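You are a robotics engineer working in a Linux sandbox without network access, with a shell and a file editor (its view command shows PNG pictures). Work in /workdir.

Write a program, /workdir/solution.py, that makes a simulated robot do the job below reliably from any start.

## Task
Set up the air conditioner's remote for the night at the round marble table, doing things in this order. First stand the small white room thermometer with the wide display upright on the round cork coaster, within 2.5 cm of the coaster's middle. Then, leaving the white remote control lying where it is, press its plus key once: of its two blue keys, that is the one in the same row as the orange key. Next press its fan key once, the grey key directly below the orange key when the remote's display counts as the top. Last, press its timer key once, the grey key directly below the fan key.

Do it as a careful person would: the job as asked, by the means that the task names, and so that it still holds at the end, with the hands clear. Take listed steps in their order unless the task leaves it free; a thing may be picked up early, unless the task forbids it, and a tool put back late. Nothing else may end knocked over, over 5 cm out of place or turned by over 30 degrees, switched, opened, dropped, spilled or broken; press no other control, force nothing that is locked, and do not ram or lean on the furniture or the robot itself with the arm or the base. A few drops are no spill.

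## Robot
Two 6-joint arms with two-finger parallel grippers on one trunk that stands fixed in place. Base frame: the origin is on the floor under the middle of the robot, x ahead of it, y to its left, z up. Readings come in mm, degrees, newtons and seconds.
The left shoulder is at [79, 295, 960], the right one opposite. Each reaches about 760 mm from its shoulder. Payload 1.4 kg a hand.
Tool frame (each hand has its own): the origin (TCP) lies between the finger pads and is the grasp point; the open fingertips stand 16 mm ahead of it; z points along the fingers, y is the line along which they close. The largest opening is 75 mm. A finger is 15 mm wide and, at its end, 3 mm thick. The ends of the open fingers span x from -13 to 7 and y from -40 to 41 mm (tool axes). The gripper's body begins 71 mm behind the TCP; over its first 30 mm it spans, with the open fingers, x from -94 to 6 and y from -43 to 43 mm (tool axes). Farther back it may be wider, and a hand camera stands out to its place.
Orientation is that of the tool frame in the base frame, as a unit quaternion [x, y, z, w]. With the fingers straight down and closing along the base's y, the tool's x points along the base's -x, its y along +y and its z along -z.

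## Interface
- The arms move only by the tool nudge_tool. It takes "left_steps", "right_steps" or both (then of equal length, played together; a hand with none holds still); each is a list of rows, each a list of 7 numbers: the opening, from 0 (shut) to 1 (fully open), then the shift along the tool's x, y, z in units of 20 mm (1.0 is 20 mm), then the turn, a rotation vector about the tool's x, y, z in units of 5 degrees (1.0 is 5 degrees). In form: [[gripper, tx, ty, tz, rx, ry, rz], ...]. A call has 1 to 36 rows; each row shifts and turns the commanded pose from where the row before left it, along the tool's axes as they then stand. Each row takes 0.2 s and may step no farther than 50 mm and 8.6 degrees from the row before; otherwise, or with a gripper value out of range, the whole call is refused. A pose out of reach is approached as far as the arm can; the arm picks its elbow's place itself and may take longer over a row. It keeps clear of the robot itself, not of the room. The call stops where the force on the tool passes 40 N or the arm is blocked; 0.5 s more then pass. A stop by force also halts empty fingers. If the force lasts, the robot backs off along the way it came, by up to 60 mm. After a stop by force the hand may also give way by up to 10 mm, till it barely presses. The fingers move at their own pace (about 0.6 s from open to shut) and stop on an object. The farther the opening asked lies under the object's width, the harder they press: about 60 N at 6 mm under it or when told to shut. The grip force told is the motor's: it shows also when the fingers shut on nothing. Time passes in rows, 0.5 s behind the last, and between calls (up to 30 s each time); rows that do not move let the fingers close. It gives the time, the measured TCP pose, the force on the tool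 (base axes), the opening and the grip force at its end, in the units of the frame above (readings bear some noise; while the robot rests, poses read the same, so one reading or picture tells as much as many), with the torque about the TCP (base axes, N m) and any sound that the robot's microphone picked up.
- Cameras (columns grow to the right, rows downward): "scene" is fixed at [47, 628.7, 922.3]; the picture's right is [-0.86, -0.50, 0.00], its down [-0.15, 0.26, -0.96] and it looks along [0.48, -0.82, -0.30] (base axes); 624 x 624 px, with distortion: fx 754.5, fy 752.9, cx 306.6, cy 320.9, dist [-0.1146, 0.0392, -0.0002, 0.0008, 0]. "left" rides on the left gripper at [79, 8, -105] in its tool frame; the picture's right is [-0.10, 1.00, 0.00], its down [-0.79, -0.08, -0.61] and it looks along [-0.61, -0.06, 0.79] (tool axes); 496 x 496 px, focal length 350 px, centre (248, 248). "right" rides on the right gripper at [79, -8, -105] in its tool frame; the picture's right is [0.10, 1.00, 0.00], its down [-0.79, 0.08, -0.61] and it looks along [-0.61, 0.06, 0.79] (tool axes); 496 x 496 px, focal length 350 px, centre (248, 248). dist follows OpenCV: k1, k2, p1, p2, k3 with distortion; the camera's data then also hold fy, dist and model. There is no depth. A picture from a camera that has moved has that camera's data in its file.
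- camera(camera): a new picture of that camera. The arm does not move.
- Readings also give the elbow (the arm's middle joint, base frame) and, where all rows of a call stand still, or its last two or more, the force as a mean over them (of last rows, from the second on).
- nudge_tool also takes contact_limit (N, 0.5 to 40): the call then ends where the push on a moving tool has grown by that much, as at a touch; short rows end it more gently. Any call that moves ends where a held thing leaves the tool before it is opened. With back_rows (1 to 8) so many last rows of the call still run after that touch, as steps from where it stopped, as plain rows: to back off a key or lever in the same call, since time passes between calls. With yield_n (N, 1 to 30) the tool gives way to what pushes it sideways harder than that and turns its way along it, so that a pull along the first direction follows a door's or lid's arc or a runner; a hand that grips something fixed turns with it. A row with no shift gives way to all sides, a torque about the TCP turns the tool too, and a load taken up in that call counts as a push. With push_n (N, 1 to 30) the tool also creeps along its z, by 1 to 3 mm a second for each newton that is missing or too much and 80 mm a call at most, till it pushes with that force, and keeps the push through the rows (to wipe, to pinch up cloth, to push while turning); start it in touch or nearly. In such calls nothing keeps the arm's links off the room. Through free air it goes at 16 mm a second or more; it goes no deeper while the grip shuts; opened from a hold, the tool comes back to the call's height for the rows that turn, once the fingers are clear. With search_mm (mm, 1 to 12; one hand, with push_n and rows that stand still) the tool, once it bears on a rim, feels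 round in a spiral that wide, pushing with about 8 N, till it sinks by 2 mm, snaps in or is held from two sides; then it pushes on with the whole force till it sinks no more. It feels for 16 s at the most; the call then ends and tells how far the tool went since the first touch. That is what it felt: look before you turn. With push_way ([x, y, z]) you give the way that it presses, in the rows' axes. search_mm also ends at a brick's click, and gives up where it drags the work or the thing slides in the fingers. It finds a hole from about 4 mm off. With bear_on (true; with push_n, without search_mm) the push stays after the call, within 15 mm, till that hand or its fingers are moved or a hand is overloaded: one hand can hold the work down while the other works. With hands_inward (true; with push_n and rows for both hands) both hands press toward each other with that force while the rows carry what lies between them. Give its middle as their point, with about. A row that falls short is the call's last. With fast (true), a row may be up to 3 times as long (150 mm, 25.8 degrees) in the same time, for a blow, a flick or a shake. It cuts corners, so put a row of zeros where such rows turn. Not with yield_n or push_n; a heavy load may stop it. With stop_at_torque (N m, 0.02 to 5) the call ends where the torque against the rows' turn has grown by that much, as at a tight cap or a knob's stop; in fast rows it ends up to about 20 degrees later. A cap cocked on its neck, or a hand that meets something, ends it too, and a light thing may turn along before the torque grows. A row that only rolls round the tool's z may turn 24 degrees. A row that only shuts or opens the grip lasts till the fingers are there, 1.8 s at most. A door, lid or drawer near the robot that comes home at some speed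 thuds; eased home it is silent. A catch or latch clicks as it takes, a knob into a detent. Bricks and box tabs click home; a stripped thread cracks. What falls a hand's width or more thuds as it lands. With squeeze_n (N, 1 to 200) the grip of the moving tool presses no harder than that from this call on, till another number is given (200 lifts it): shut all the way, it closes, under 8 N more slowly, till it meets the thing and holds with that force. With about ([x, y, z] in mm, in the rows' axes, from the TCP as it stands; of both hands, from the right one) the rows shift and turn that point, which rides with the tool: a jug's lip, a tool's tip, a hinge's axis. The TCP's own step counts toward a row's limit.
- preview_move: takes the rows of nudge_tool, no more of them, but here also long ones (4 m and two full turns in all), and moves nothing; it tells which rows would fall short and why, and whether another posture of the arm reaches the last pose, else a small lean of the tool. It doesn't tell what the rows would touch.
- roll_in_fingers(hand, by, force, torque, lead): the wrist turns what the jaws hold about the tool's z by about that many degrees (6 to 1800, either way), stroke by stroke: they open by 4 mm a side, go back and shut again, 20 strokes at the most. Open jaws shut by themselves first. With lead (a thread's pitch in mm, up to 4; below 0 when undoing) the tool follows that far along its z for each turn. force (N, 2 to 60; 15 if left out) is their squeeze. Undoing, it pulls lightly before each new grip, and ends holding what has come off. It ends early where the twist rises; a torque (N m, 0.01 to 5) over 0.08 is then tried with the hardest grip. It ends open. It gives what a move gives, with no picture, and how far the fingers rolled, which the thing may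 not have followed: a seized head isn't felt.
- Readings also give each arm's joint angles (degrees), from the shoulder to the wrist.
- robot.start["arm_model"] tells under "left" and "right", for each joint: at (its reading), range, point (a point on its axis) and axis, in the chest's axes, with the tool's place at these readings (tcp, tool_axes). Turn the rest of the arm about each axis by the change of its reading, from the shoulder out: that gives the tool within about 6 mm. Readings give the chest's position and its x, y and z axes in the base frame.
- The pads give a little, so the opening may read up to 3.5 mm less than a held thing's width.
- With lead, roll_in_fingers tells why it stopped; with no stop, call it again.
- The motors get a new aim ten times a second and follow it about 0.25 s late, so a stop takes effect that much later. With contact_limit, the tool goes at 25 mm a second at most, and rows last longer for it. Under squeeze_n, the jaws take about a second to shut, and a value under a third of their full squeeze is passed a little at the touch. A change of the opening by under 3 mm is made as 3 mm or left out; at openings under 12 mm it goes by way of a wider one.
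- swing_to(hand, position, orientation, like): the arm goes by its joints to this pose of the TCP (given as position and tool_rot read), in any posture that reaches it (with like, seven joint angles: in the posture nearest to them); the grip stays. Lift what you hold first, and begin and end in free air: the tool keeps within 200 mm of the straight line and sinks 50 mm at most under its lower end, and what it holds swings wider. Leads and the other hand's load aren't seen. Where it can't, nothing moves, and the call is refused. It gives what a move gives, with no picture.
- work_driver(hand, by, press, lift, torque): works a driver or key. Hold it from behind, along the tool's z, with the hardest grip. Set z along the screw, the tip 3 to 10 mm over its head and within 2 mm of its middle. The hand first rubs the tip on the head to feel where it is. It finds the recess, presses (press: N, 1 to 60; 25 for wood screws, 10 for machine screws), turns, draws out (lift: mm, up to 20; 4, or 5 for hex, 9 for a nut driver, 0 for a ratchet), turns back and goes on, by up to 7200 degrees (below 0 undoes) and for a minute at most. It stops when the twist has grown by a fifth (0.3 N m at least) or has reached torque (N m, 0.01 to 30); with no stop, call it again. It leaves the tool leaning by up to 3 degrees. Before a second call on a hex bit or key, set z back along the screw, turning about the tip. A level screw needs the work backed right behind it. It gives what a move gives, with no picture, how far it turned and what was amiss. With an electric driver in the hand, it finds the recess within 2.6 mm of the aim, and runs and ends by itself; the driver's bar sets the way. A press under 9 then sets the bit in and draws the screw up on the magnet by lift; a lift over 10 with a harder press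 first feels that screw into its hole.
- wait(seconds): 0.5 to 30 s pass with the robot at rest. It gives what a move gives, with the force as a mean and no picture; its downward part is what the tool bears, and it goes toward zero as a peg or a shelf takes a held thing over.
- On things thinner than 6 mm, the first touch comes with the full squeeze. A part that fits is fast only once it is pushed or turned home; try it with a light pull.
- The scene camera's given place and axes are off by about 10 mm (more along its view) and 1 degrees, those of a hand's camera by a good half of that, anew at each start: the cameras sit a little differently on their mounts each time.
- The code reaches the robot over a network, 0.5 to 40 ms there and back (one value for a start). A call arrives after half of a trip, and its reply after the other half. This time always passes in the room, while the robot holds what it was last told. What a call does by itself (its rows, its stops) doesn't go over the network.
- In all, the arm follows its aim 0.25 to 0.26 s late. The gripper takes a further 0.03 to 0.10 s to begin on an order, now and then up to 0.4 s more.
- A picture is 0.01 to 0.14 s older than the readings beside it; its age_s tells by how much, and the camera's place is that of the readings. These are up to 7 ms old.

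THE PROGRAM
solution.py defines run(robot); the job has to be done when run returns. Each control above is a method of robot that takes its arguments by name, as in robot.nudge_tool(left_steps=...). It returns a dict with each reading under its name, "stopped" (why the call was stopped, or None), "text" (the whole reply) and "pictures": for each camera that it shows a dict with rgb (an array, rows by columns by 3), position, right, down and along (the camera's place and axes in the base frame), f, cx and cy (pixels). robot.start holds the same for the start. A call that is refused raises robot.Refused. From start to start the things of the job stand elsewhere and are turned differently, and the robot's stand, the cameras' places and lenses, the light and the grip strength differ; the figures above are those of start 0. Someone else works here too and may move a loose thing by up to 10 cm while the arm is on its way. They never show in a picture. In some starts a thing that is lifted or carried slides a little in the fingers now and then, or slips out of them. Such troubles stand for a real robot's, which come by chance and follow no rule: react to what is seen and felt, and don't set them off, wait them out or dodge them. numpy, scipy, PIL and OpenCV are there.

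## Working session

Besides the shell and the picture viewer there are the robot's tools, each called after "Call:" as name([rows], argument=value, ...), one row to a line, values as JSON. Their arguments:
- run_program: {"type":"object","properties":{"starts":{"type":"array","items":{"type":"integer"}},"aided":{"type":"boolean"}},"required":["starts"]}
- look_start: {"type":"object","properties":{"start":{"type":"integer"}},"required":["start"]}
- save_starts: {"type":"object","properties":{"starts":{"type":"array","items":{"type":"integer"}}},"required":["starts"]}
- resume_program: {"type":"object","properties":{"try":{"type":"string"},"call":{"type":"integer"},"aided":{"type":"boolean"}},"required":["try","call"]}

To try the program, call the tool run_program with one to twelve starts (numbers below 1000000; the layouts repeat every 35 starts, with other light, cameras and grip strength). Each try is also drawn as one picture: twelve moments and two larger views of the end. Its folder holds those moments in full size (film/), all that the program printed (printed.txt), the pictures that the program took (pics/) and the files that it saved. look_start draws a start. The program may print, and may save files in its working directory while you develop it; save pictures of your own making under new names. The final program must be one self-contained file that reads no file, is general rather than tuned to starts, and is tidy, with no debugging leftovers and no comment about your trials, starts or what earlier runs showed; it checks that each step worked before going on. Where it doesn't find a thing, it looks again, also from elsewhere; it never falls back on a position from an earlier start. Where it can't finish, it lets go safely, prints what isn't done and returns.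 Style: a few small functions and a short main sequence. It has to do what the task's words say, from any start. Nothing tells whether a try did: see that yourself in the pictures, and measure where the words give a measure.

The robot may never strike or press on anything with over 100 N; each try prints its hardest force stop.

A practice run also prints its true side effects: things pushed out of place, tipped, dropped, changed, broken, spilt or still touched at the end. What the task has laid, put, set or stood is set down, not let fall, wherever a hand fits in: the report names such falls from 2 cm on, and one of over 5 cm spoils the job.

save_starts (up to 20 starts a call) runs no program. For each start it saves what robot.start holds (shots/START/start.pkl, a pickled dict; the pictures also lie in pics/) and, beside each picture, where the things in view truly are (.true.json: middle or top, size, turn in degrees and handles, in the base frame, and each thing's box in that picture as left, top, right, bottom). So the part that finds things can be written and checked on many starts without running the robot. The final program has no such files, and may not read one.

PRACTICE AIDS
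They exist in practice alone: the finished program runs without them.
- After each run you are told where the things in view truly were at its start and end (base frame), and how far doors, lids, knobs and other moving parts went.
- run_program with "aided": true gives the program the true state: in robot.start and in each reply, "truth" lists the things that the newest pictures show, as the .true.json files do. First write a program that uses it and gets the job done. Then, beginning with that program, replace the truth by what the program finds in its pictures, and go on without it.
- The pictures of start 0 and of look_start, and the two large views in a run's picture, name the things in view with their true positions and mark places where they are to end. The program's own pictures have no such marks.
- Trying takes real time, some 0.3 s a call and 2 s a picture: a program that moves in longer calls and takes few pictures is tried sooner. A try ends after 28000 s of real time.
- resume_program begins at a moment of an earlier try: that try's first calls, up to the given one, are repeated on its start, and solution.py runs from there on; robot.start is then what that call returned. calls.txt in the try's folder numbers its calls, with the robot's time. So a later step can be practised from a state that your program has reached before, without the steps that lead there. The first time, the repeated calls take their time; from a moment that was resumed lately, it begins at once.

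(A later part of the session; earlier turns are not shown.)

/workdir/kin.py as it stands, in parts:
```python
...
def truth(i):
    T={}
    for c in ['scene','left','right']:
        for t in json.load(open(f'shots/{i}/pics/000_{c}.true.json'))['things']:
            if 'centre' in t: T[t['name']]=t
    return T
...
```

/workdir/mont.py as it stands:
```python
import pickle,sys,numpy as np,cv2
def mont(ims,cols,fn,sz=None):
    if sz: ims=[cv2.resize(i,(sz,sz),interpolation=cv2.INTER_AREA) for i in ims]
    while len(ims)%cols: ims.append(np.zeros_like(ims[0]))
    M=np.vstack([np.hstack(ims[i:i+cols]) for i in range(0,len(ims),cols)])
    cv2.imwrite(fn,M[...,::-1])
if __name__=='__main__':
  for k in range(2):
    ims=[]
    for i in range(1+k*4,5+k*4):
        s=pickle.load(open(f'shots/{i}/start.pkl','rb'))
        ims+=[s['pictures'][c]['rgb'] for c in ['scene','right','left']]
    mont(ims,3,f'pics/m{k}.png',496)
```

View /workdir/pics/m1.png

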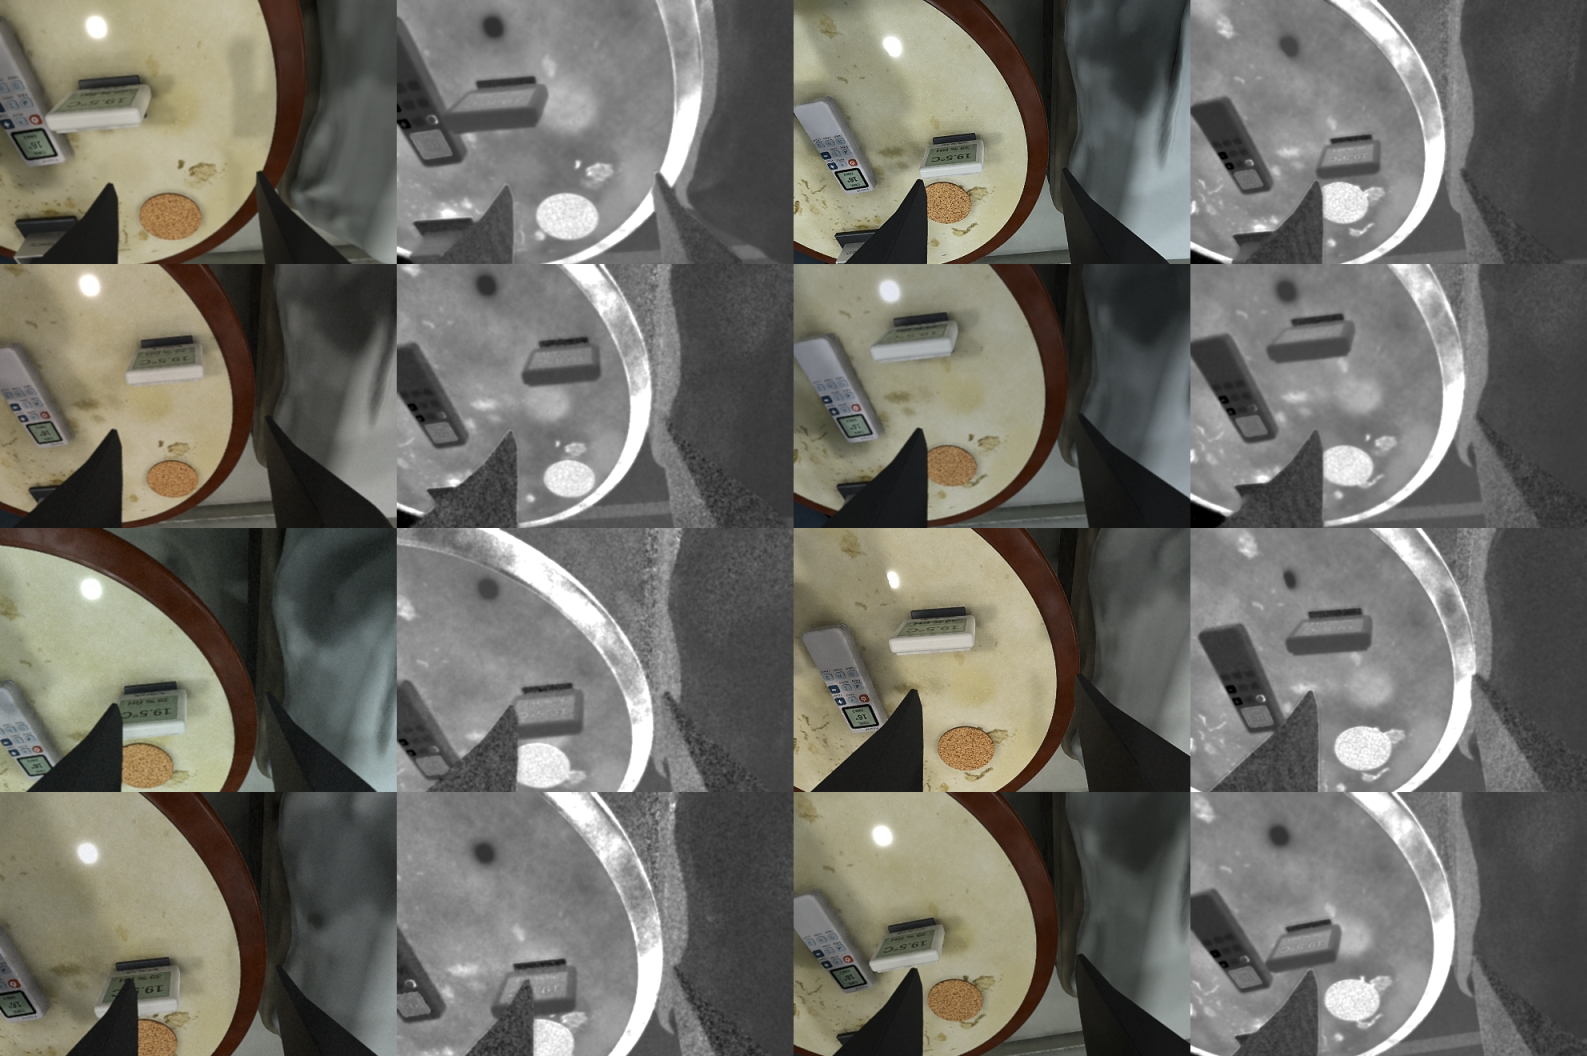

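```bash
cd /workdir; cat > cal1.py <<'E'
import cv2,numpy as np,pickle,json
from scipy.optimize import least_squares
from scipy.spatial.transform import Rotation as Rot
from scipy.ndimage import map_coordinates as mc
from kin import truth
def feats(rgb):
    im=cv2.GaussianBlur(rgb.astype(np.float32),(0,0),1)+4
    L=np.log(im); y=L[...,1]-L[...,2]; r=L[...,0]-L[...,1]
    m=(im[...,1]>90)&(y>.1)&(r<.2)
    return y-np.median(y[m]),r-np.median(r[m]),im[...,1]/np.median(im[...,1][m])
def rimpts(rgb):
    y,r,g=feats(rgb)
    marble=((g>.45)&(y>-.09)&(r<.14)).astype(np.uint8)
    marble=cv2.morphologyEx(marble,cv2.MORPH_OPEN,np.ones((5,5)))
    cs,_=cv2.findContours(marble,cv2.RETR_EXTERNAL,cv2.CHAIN_APPROX_NONE)
    P=np.vstack([c[:,0] for c in cs if len(c)>200]).astype(float)[::3]
    s=cv2.GaussianBlur(marble.astype(np.float32),(0,0),3)
    gy,gx=np.gradient(s); n=-np.c_[mc(gx,P.T[::-1],order=1),mc(gy,P.T[::-1],order=1)]; n/=np.linalg.norm(n,axis=1)[:,None]+1e-9
    o=(P+4*n).T[::-1]
    k=(mc(r,o,order=1)>.22)&(mc(g,o,order=1)<.45)
    P,n=P[k],n[k]; t=np.arange(-3,3.01,.25)
    Q=P[:,None]+t[None,:,None]*n[:,None]
    d=-np.gradient(mc(g,[Q[...,1],Q[...,0]],order=1),axis=1); d=np.clip(d-.5*d.max(1)[:,None],0,None)
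    return P+n*((d*t).sum(1)/(d.sum(1)+1e-9))[:,None]
def cam(p,x):
    R=np.array([p['right'],p['down'],p['along']]); U,_,V=np.linalg.svd(R); R=U@V
    return R@Rot.from_rotvec(np.radians(x[:3])).as_matrix().T,np.array(p['position'])+x[3:6]
def proj(p,R,c,P):
    q=(np.array(P,float)-c)@R.T; return q[...,:2]/q[...,2:]*p['f']+[p['cx']-.5,p['cy']-.5]
def hit(p,R,c,uv,z):
    d=np.c_[(uv-[p['cx']-.5,p['cy']-.5])/p['f'],np.ones(len(uv))]@R; return c+d*((z-c[2])/d[:,2])[:,None]
def circ(p,R,c,uv,C,r):
    f=lambda u:np.linalg.norm(hit(p,R,c,u,C[2])[:,:2]-C[:2],axis=1)-r
    a=f(uv); return a/np.hypot(f(uv+[1,0])-a,f(uv+[0,1])-a)
if __name__=='__main__':
  for i in range(25):
    s=pickle.load(open(f'shots/{i}/start.pkl','rb')); T=truth(i)
    for c in ('left','right'):
        p=s['pictures'][c]; P=rimpts(p['rgb'])
        th=[t for t in json.load(open(f'shots/{i}/pics/000_{c}.true.json'))['things'] if t['name'].endswith('key') and t['box'][0]>1 and t['box'][2]<494]
        if len(th)<9: continue
        K=np.array([t['centre'] for t in th]); uv=np.array([[(t['box'][0]+t['box'][2])/2-.5,(t['box'][1]+t['box'][3])/2-.5] for t in th])
        C=np.r_[T['round marble table']['centre'][:2],550]
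        def res(x):
            R,cc=cam(p,x); return np.r_[circ(p,R,cc,P,C,x[6]),(proj(p,R,cc,K)-uv).ravel(),x[3:6]/30]
        r=least_squares(res,np.r_[np.zeros(6),275],loss='cauchy',f_scale=1)
        print(i,c,len(P),r.x.round(1),np.median(abs(r.fun[:len(P)])).round(2))
E
python3 cal1.py
```

```text
Traceback (most recent call last):
  File "/workdir/cal1.py", line 40, in <module>
    th=[t for t in json.load(open(f'shots/{i}/pics/000_{c}.true.json'))['things'] if t['name'].endswith('key') and t['box'][0]>1 and t['box'][2]<494]
                                                                                                                   ~^^^^^^^
KeyError: 'box'
```

```bash
cd /workdir; sed -i "s/if t\['name'\].endswith('key') and/if t['name'].endswith('key') and 'box' in t and/" cal1.py; python3 cal1.py
```

```text
0 right 143 [-2.000e-01  3.000e-01  1.500e+00  7.000e+00  7.000e-01 -7.300e+00
  2.699e+02] 0.06
1 right 121 [  1.1  -0.3  -1.5   3.1   0.7  -7.8 272.9] 0.06
2 left 152 [  0.4   0.3  -0.7  -5.6  -2.8   3.4 269.7] 0.04
2 right 123 [-2.000e+00  2.800e+00 -8.000e-01  9.400e+00 -1.000e-01  9.200e+00
  2.723e+02] 0.07
3 right 137 [ -0.5   1.1  -1.6   1.7  -2.6  -0.6 272.5] 0.05
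4 left 152 [-1.000e-01 -1.000e+00  2.800e+00 -3.400e+00 -1.220e+01 -3.700e+00
  2.708e+02] 0.05
4 right 130 [ -1.8  -0.3   1.    4.2   1.   -6.2 270.3] 0.07
5 left 132 [ 1.000e-01 -4.100e+00  1.600e+00 -5.700e+00 -7.000e+00 -4.100e+00
  2.712e+02] 0.06
5 right 118 [-0.000e+00 -2.000e-01 -7.000e-01  3.600e+00 -3.400e+00  2.000e-01
  2.709e+02] 0.06
6 right 114 [ -2.1   0.9  -0.8  -3.    8.7  -1.8 271.5] 0.06
7 left 152 [ -3.6  -3.4   3.1  -8.1  -8.3  -6.6 271.4] 0.07
7 right 125 [  0.6   0.5   3.1   5.3 -11.5  -3.8 272.1] 0.05
8 left 151 [ 2.000e-01 -2.500e+00  3.000e-01  1.800e+00 -1.020e+01 -7.000e+00
  2.708e+02] 0.05
8 right 120 [  1.1   0.4   3.6   3.4  -6.8   1.4 271.8] 0.07
9 right 117 [ -0.7  -1.9  -2.1  -6.8   7.1  -4.3 272.8] 0.05
10 right 107 [  0.6   0.7  -4.2   7.5   2.9  -5.  272.8] 0.05
12 left 145 [ -1.2  -0.8   3.3  -2.7  -7.4   0.3 271.3] 0.06
12 right 113 [  2.2   3.   -4.    7.8   1.    7.7 271.8] 0.06
13 left 156 [  1.8   2.6   2.8  17.2  -6.1  -2.6 270.6] 0.05
13 right 106 [ -1.4   1.7  -0.4  12.1  -1.4  -3.1 272.5] 0.07
14 right 101 [ -1.    3.3   0.7   8.1  -3.8   1.3 272.8] 0.07
15 right 132 [ -0.9   0.9  -1.7   3.5   1.9  -3.7 270.8] 0.06
16 right 115 [ -1.2   1.5   1.1  20.4  -6.  -11.  271.6] 0.07
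17 left 154 [  1.6   0.5  -2.3   7.2   2.6  -2.9 270.5] 0.06
17 right 124 [  0.7  -3.8  -5.1  -0.6  15.4 -11.  272.3] 0.07
18 left 154 [ 1.000e+00  3.000e-01 -1.000e-01  3.700e+00  9.000e-01  8.200e+00
  2.735e+02] 0.05
18 right 102 [ -0.7   5.5  -1.6   6.7  -4.1   6.3 271.9] 0.04
19 right 134 [-1.70e+00  1.40e+00  1.80e+00  1.24e+01 -2.00e-01 -7.90e+00  2.71e+02] 0.09
20 left 146 [  2.2  -1.5  -4.6   6.3  -2.   -9.9 272. ] 0.05
20 right 128 [-1.000e-01  5.000e-01 -2.800e+00 -4.500e+00  7.500e+00  1.500e+00
  2.721e+02] 0.05
21 right 119 [  0.8   3.7   0.8   9.6 -11.    0.7 272.2] 0.05
22 left 129 [-6.000e-01 -4.000e+00  2.000e-01 -4.000e-01 -8.200e+00 -1.470e+01
  2.718e+02] 0.08
22 right 125 [  0.3  -1.6  -3.5  -7.4   6.7  -1.  273.5] 0.08
23 left 125 [ -1.    2.7   1.1   8.2   7.1   2.9 270.4] 0.06
23 right 105 [  0.3  -3.3  -2.9  -2.    0.3  -3.9 272.7] 0.06
24 left 181 [  2.1   0.8   1.4   2.3  -2.3   4.1 273.9] 0.04
24 right 171 [  0.5   0.7   0.4  -7.6   2.1   1.3 273.1] 0.05
```

```bash
cd /workdir; cat > cal2.py <<'E'
from cal1 import *
np.set_printoptions(suppress=True,linewidth=200)
def corkpts(rgb):
    y,r,g=feats(rgb)
    rr=cv2.GaussianBlur(r,(0,0),1); gg=cv2.GaussianBlur(g,(0,0),2)
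    m=((rr>.15)&(gg>.42)).astype(np.uint8); m=cv2.morphologyEx(m,cv2.MORPH_OPEN,np.ones((7,7)))
    cs,_=cv2.findContours(m,cv2.RETR_EXTERNAL,cv2.CHAIN_APPROX_NONE); c=max(cs,key=cv2.contourArea)[:,0].astype(float)
    return c[(c[:,0]>2)&(c[:,0]<493)][::2]
def truecam(p,T):
    P=rimpts(p['rgb']); Q=corkpts(p['rgb']); C=np.r_[T['round marble table']['centre'][:2],550]; K=np.r_[T['coaster']['centre'][:2],554]
    def res(x):
        R,cc=cam(p,x); return np.r_[circ(p,R,cc,P,C,271.6),.2*circ(p,R,cc,Q,K,50),x[3:6]/30,x[:3]/10]
    r=least_squares(res,np.zeros(6),loss='soft_l1',f_scale=1);r=least_squares(res,r.x,loss='cauchy',f_scale=.5)
    return r.x,np.median(abs(r.fun[:len(P)])),len(P)
def box(x0,x1,y0,y1,z0,z1): return np.array([[x,y,z] for x in (x0,x1) for y in (y0,y1) for z in (z0,z1)],float)
E=[(a,b) for a in range(8) for b in range(a) if bin(a^b).count('1')==1]
if __name__=='__main__':
    L=[e for e in pickle.load(open('runs/004_start0/log.pkl','rb')) if e[0]=='cam' and e[1]=='left']
    T=truth(0); ims=[]
    ps=[pickle.load(open('shots/0/start.pkl','rb'))['pictures']['left']]+[L[k][2]['pictures']['left'] for k in (0,1,4)]
    for p in ps:
        x,e,n=truecam(p,T); print(x.round(1),e,n); R,c=cam(p,x)
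        o=np.array([434,161,550.]); B=[box(-25,25,-35,35,0,6),box(-17,1,-46,46,6,84)]
        uv=proj(p,R,c,np.vstack(B)+o); m=uv.mean(0); h=max(np.ptp(uv,axis=0))/2+10; s=350/h
        A=np.array([[s,0,350-s*m[0]],[0,s,350-s*m[1]]]); im=cv2.warpAffine(p['rgb'],A,(700,700),flags=cv2.INTER_CUBIC); im=(255*(im/255.)**.7).astype(np.uint8)
        for b in B:
            q=proj(p,R,c,b+o)@A[:,:2].T+A[:,2]
            for a,b_ in E: cv2.line(im,tuple(np.int32(q[a])),tuple(np.int32(q[b_])),(255,0,0),1,cv2.LINE_AA)
        ims.append(im)
    from mont import mont; mont(ims,2,'pics/m1.png')
E
python3 cal2.py
```

```text
[ 2.3  2.4  3.   0.2  0.4 13.3] 0.03729081612236304 140
[ 2.3  2.6  3.   9.2 11.4 12.6] 0.0591626999682134 171
[ 1.5  4.9  2.3  6.2 13.6  5.4] 0.043822887517433316 111
[  -0.1   -1.7   71.8 -309.4 -254.4   33.1] 0.31417152374708646 126
```

View /workdir/pics/m1.png

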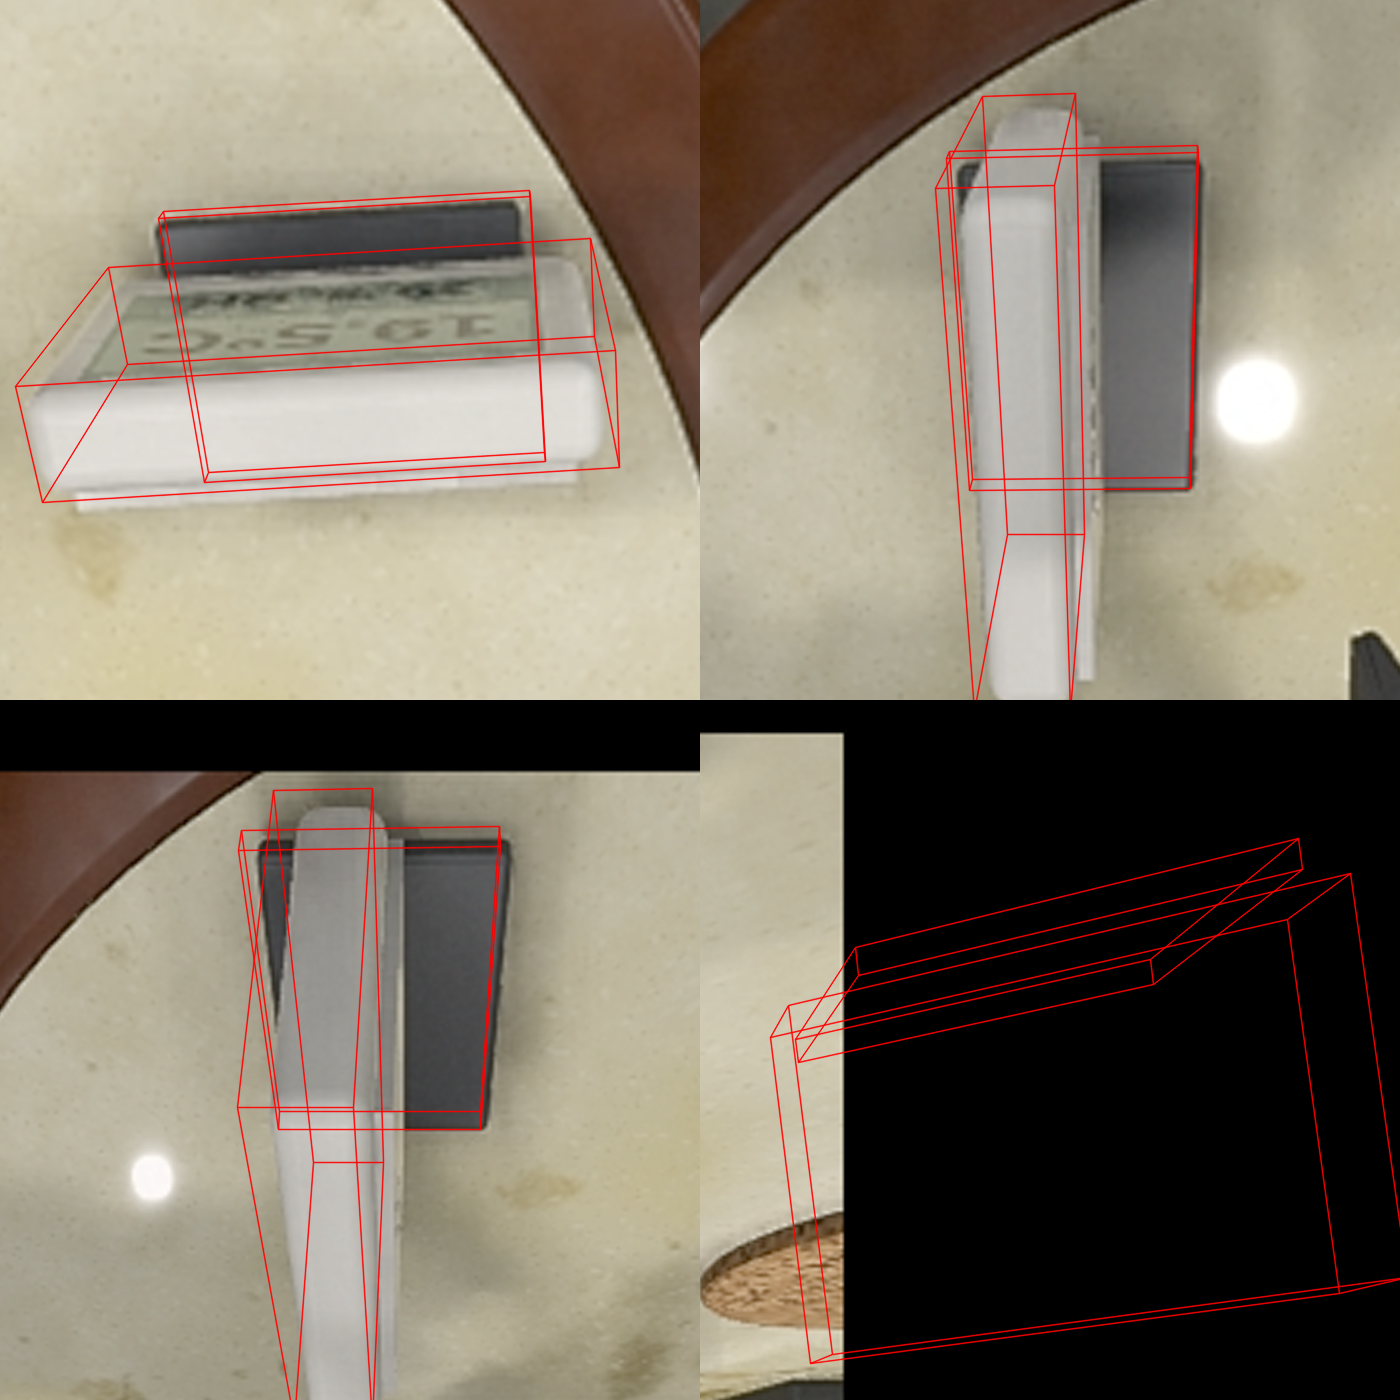

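```bash
cd /workdir; cat > cal3.py <<'E'
from cal2 import *
from mont import mont
T=truth(0); ims=[]
L=[e for e in pickle.load(open('runs/003_start0/log.pkl','rb')) if e[0]=='cam' and e[1]=='right']
L2=[e for e in pickle.load(open('runs/004_start0/log.pkl','rb')) if e[0]=='cam' and e[1]=='right']
s6=pickle.load(open('shots/6/start.pkl','rb'))['pictures']['right']
for p,T in ((L[1][2]['pictures']['right'],truth(0)),(s6,truth(6)),(L2[-5][2]['pictures']['right'],truth(0))):
    y,r,g=feats(p['rgb']); P=rimpts(p['rgb']); C=np.r_[T['round marble table']['centre'][:2],550]
    o=np.r_[T['white remote control']['centre'][:2],574.]; Rz=Rot.from_euler('z',4,degrees=True).as_matrix()
    R,c=cam(p,np.zeros(6)); k=proj(p,R,c,o+Rz@[20,17.7,0])
    n,lab,st,ce=cv2.connectedComponentsWithStats(cv2.morphologyEx((r>.4).astype(np.uint8),cv2.MORPH_CLOSE,np.ones((7,7))))
    k=ce[1+np.argmin(np.linalg.norm(ce[1:]-k,axis=1))]
    def res(x):
        R,cc=cam(p,x); return np.r_[circ(p,R,cc,P,C,271.6),proj(p,R,cc,o+Rz@[20,17.7,0])-k,x[3:6]/30,x[:3]/10]
    x=least_squares(res,np.zeros(6),loss='soft_l1',f_scale=1).x;x=least_squares(res,x,loss='cauchy',f_scale=.5).x; print(x.round(1))
    R,c=cam(p,x); s=6
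    U,V=np.meshgrid(np.arange(90,-90,-1/s),np.arange(35,-35,-1/s),indexing='ij')
    q=proj(p,R,c,o+np.stack([U,V,0*U],-1)@Rz.T).astype(np.float32)
    im=cv2.remap(p['rgb'],q[...,0],q[...,1],cv2.INTER_CUBIC)
    for u in range(-80,90,10):
        cv2.line(im,(0,(90-u)*s),(420,(90-u)*s),(255,0,0),1); cv2.putText(im,str(u),(0,(90-u)*s),0,.4,(255,255,0))
    for v in range(-30,40,10): cv2.line(im,((35-v)*s,0),((35-v)*s,1080),(255,0,0),1)
    ims.append(im)
mont(ims,3,'pics/m1.png')
E
python3 cal3.py
```

```text
[-0.   0.6  0.3  5.6 -1.9 -4.4]
[-2.4  1.   2.5  5.2  2.2  0.8]
[ 13.4 -15.4  -4.8  -2.8 -10.2 -62.5]
```

View /workdir/pics/m1.png

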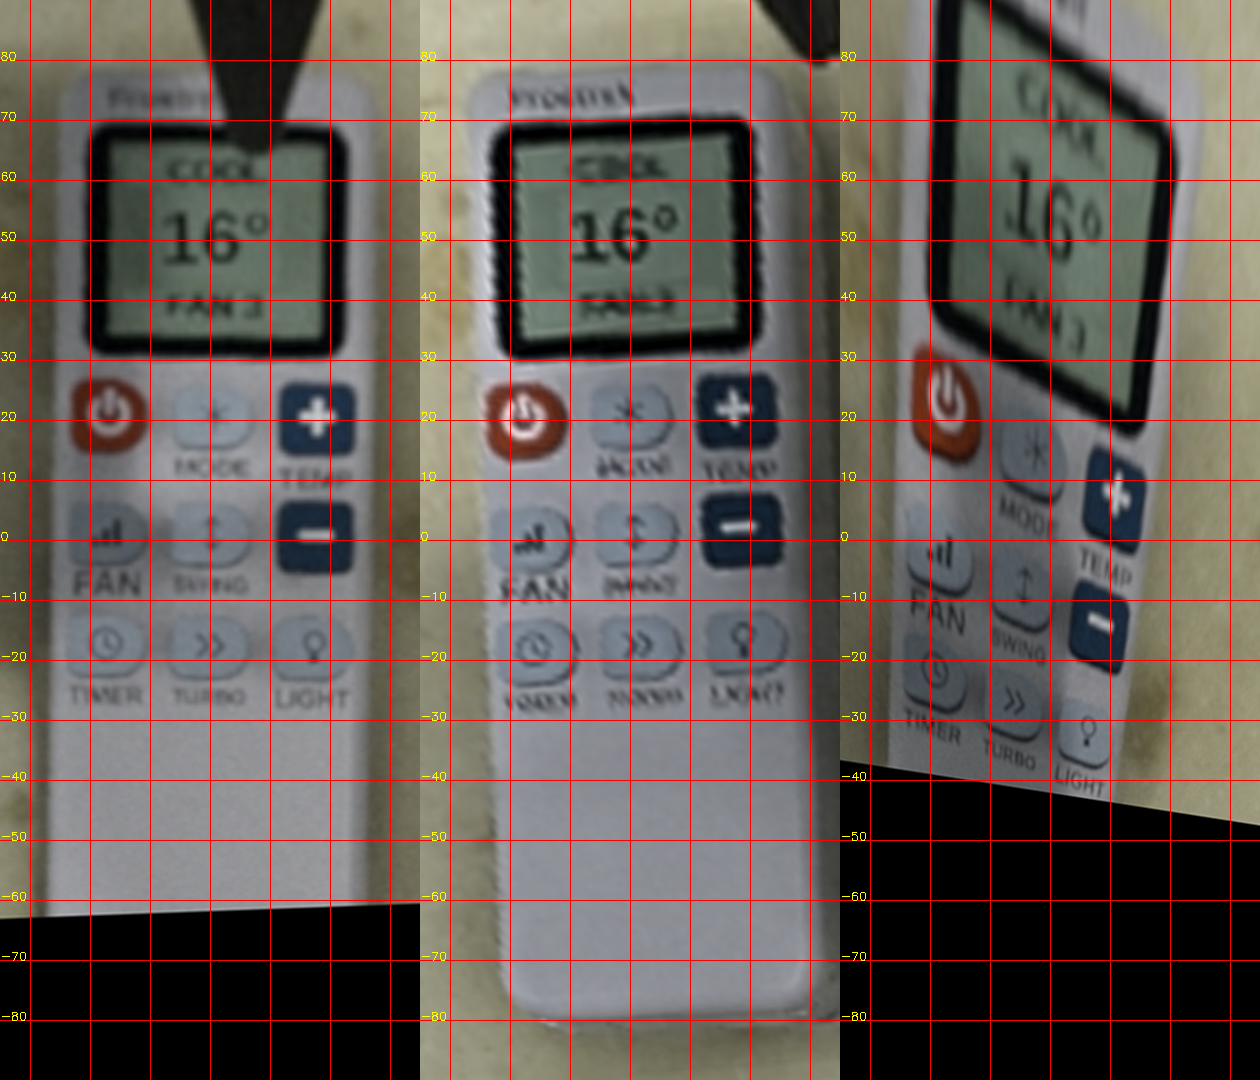

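```bash
cd /workdir; cat > cal4.py <<'E'
from cal2 import *
from mont import mont
L2=[e for e in pickle.load(open('runs/004_start0/log.pkl','rb')) if e[0]=='cam']
L=[e for e in pickle.load(open('runs/003_start0/log.pkl','rb')) if e[0]=='cam' and e[1]=='right']
o=L[1][2]; print(o.keys(), [k for k in L2[5][2]])
ims=[]
for e in (L[0],L[1]):
    p=e[2]['pictures']['right']
    im=(255*(p['rgb']/255.)**.5).astype(np.uint8)[180:400,110:360]; im=cv2.resize(im,None,fx=3,fy=3,interpolation=cv2.INTER_CUBIC); ims.append(im)
    y,r,g=feats(p['rgb'])
    for v in list(range(194,222,2))+list(range(225,370,15)):
        m=(g[v]<.42)&(r[v]<.15); d=np.flatnonzero(np.diff(m.astype(int)))+.5
        print(v,d[(d>30)&(d<440)],end=';')
    print()
mont(ims,2,'pics/m1.png')
def s(e,pts):
    p=e[2]['pictures'][e[1]]; y,r,g=feats(p['rgb'])
    for n,(u,v) in pts.items(): print(n,np.round([y[v-1:v+2,u-1:u+2].mean(),r[v-1:v+2,u-1:u+2].mean(),g[v-1:v+2,u-1:u+2].mean()],2),end=' ')
    print()
l=[e for e in L2 if e[1]=='left']; rr=[e for e in L2 if e[1]=='right']
k=lambda u,v:(int(u*1.24),int(v*1.24))
s(l[4],dict(end=k(170,130),end2=k(170,220),foot=k(205,90),footside=k(205,56),finger=k(100,240),wall=k(200,250),remote=k(220,170),shadow=k(240,40),wood=k(15,110),cork=k(385,140)))
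s(l[8],dict(end=k(180,130),end2=k(180,220),foot=k(220,90),footside=k(220,56),finger=k(240,240),wall=k(330,250),corksh=k(190,40),cork=k(100,50),corkrim=k(72,40)))
s(rr[-3],{n:(120+int((u-600)/2.5),70+int(v/2.5)) for n,(u,v) in dict(blue=(700,185),orange=(905,285),green=(760,345),frame=(728,335),body=(750,20),bodysh=(950,20),grey=(815,115),greysh=(990,135),marblesh=(1150,60),finger=(890,450)).items()})
E
python3 cal4.py
```

```text
dict_keys(['stopped', 'text', 'taken', 'truth', 'pictures']) ['stopped', 'text', 'taken', 'truth', 'pictures']
194 [218.5 225.5 273.5 280.5];196 [218.5 225.5 273.5 280.5];198 [218.5 225.5 273.5 280.5];200 [131.5 137.5 218.5 225.5 272.5 280.5];202 [129.5 138.5 218.5 225.5 256.5 258.5 272.5 279.5];204 [127.5 138.5 218.5 225.5 244.5 245.5 256.5 257.5 272.5 279.5];206 [126.5 138.5 217.5 225.5 256.5 257.5 272.5 279.5];208 [124.5 139.5 218.5 225.5 256.5 258.5 271.5 279.5];210 [122.5 139.5 218.5 225.5 271.5 278.5];212 [120.5 140.5 217.5 225.5 271.5 278.5];214 [119.5 140.5 217.5 225.5 271.5 278.5 330.5 335.5];216 [117.5 140.5 218.5 225.5 271.5 278.5 328.5 336.5];218 [115.5 140.5 217.5 225.5 240.5 242.5 271.5 277.5 328.5 338.5];220 [113.5 140.5 218.5 225.5 270.5 277.5 327.5 339.5];225 [108.5 140.5 220.5 276.5 326.5 343.5];240 [ 94.5 138.5 323.5 354.5];255 [ 74.5 136.5 323.5 364.5];270 [ 54.5 134.5 323.5 378.5];285 [ 33.5 132.5 323.5 394.5];300 [130.5 323.5 410.5];315 [162.5 195.5 228.5 324.5 427.5];330 [125.5 131.5 226.5 324.5];345 [123.5 133.5 138.5 212.5 224.5 325.5];360 [120.5 211.5 222.5 325.5];
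194 [215.5 220.5 268.5 274.5];196 [215.5 220.5 267.5 274.5];198 [215.5 220.5 267.5 274.5];200 [215.5 220.5 267.5 274.5];202 [215.5 220.5 267.5 273.5];204 [215.5 220.5 267.5 273.5];206 [215.5 221.5 232.5 238.5 266.5 273.5];208 [217.5 273.5];210 [224.5 272.5];212 [229.5 242.5 260.5 268.5];214 [229.5 242.5];216 [228.5 242.5];218 [227.5 243.5];220 [226.5 244.5];225 [224.5 245.5];240 [219.5 250.5 350.5 351.5];255 [209.5 257.5];270 [197.5 268.5];285 [183.5 278.5];300 [127.5 160.5 169.5 289.5];315 [129.5 299.5];330 [ 60.5 131.5 136.5 146.5 231.5 232.5 310.5];345 [ 91.5 137.5 320.5];360 [ 97.5 131.5 223.5 227.5 330.5];
end [-0.14 -0.04  0.67] end2 [-0.15 -0.04  0.66] foot [-0.2  -0.05  0.23] footside [-0.14 -0.05  0.18] finger [-0.13 -0.01  0.13] wall [-0.12 -0.06  0.61] remote [-0.13 -0.01  0.62] shadow [-0.  -0.   0.8] wood [0.22 0.5  0.24] cork [0.24 0.24 0.78] 
end [-0.11 -0.03  0.99] end2 [-0.11 -0.02  0.76] foot [-0.21 -0.09  0.29] footside [-0.13 -0.04  0.26] finger [-0.02 -0.    0.21] wall [-0.15 -0.06  0.84] corksh [0.15 0.22 0.2 ] cork [0.28 0.26 0.63] corkrim [0.31 0.26 0.36] 
blue [-0.52 -0.5   0.31] orange [0.37 0.71 0.26] green [-0.06 -0.14  0.91] frame [-0.24 -0.08  0.21] body [-0.21 -0.02  0.98] bodysh [-0.21 -0.03  0.73] grey [-0.25 -0.09  0.85] greysh [-0.25 -0.11  0.57] marblesh [-0.   -0.02  0.71] finger [-0.11 -0.01  0.17] 
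```

View /workdir/pics/m1.png

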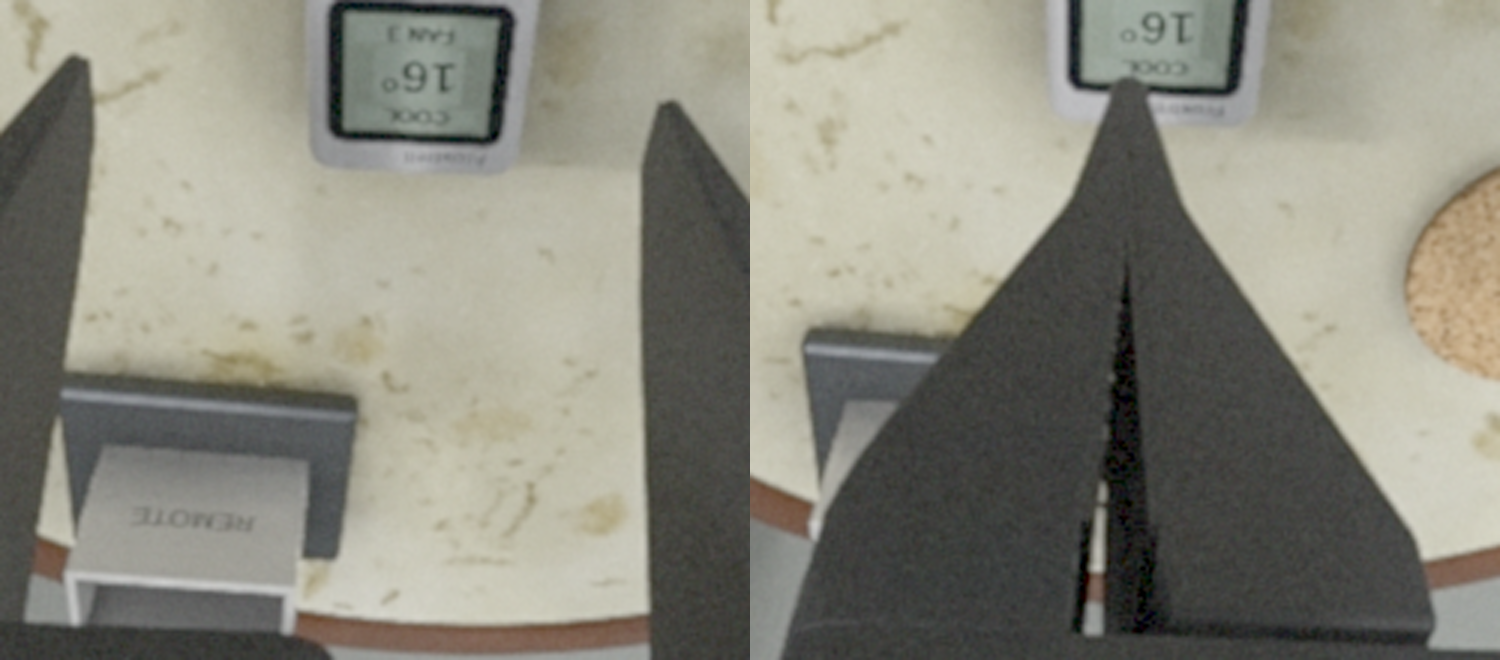

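```bash
cd /workdir; python3 - <<'E'
import cv2,numpy as np
ims=[cv2.resize(cv2.imread(f'runs/004_start0/pics/{n}_right.png')[175:245,155:265],None,fx=6,fy=6,interpolation=cv2.INTER_CUBIC)[::-1,::-1] for n in ('060','065')]
cv2.imwrite('pics/m1.png',np.hstack(ims))
E
```

```text
(no output)
```

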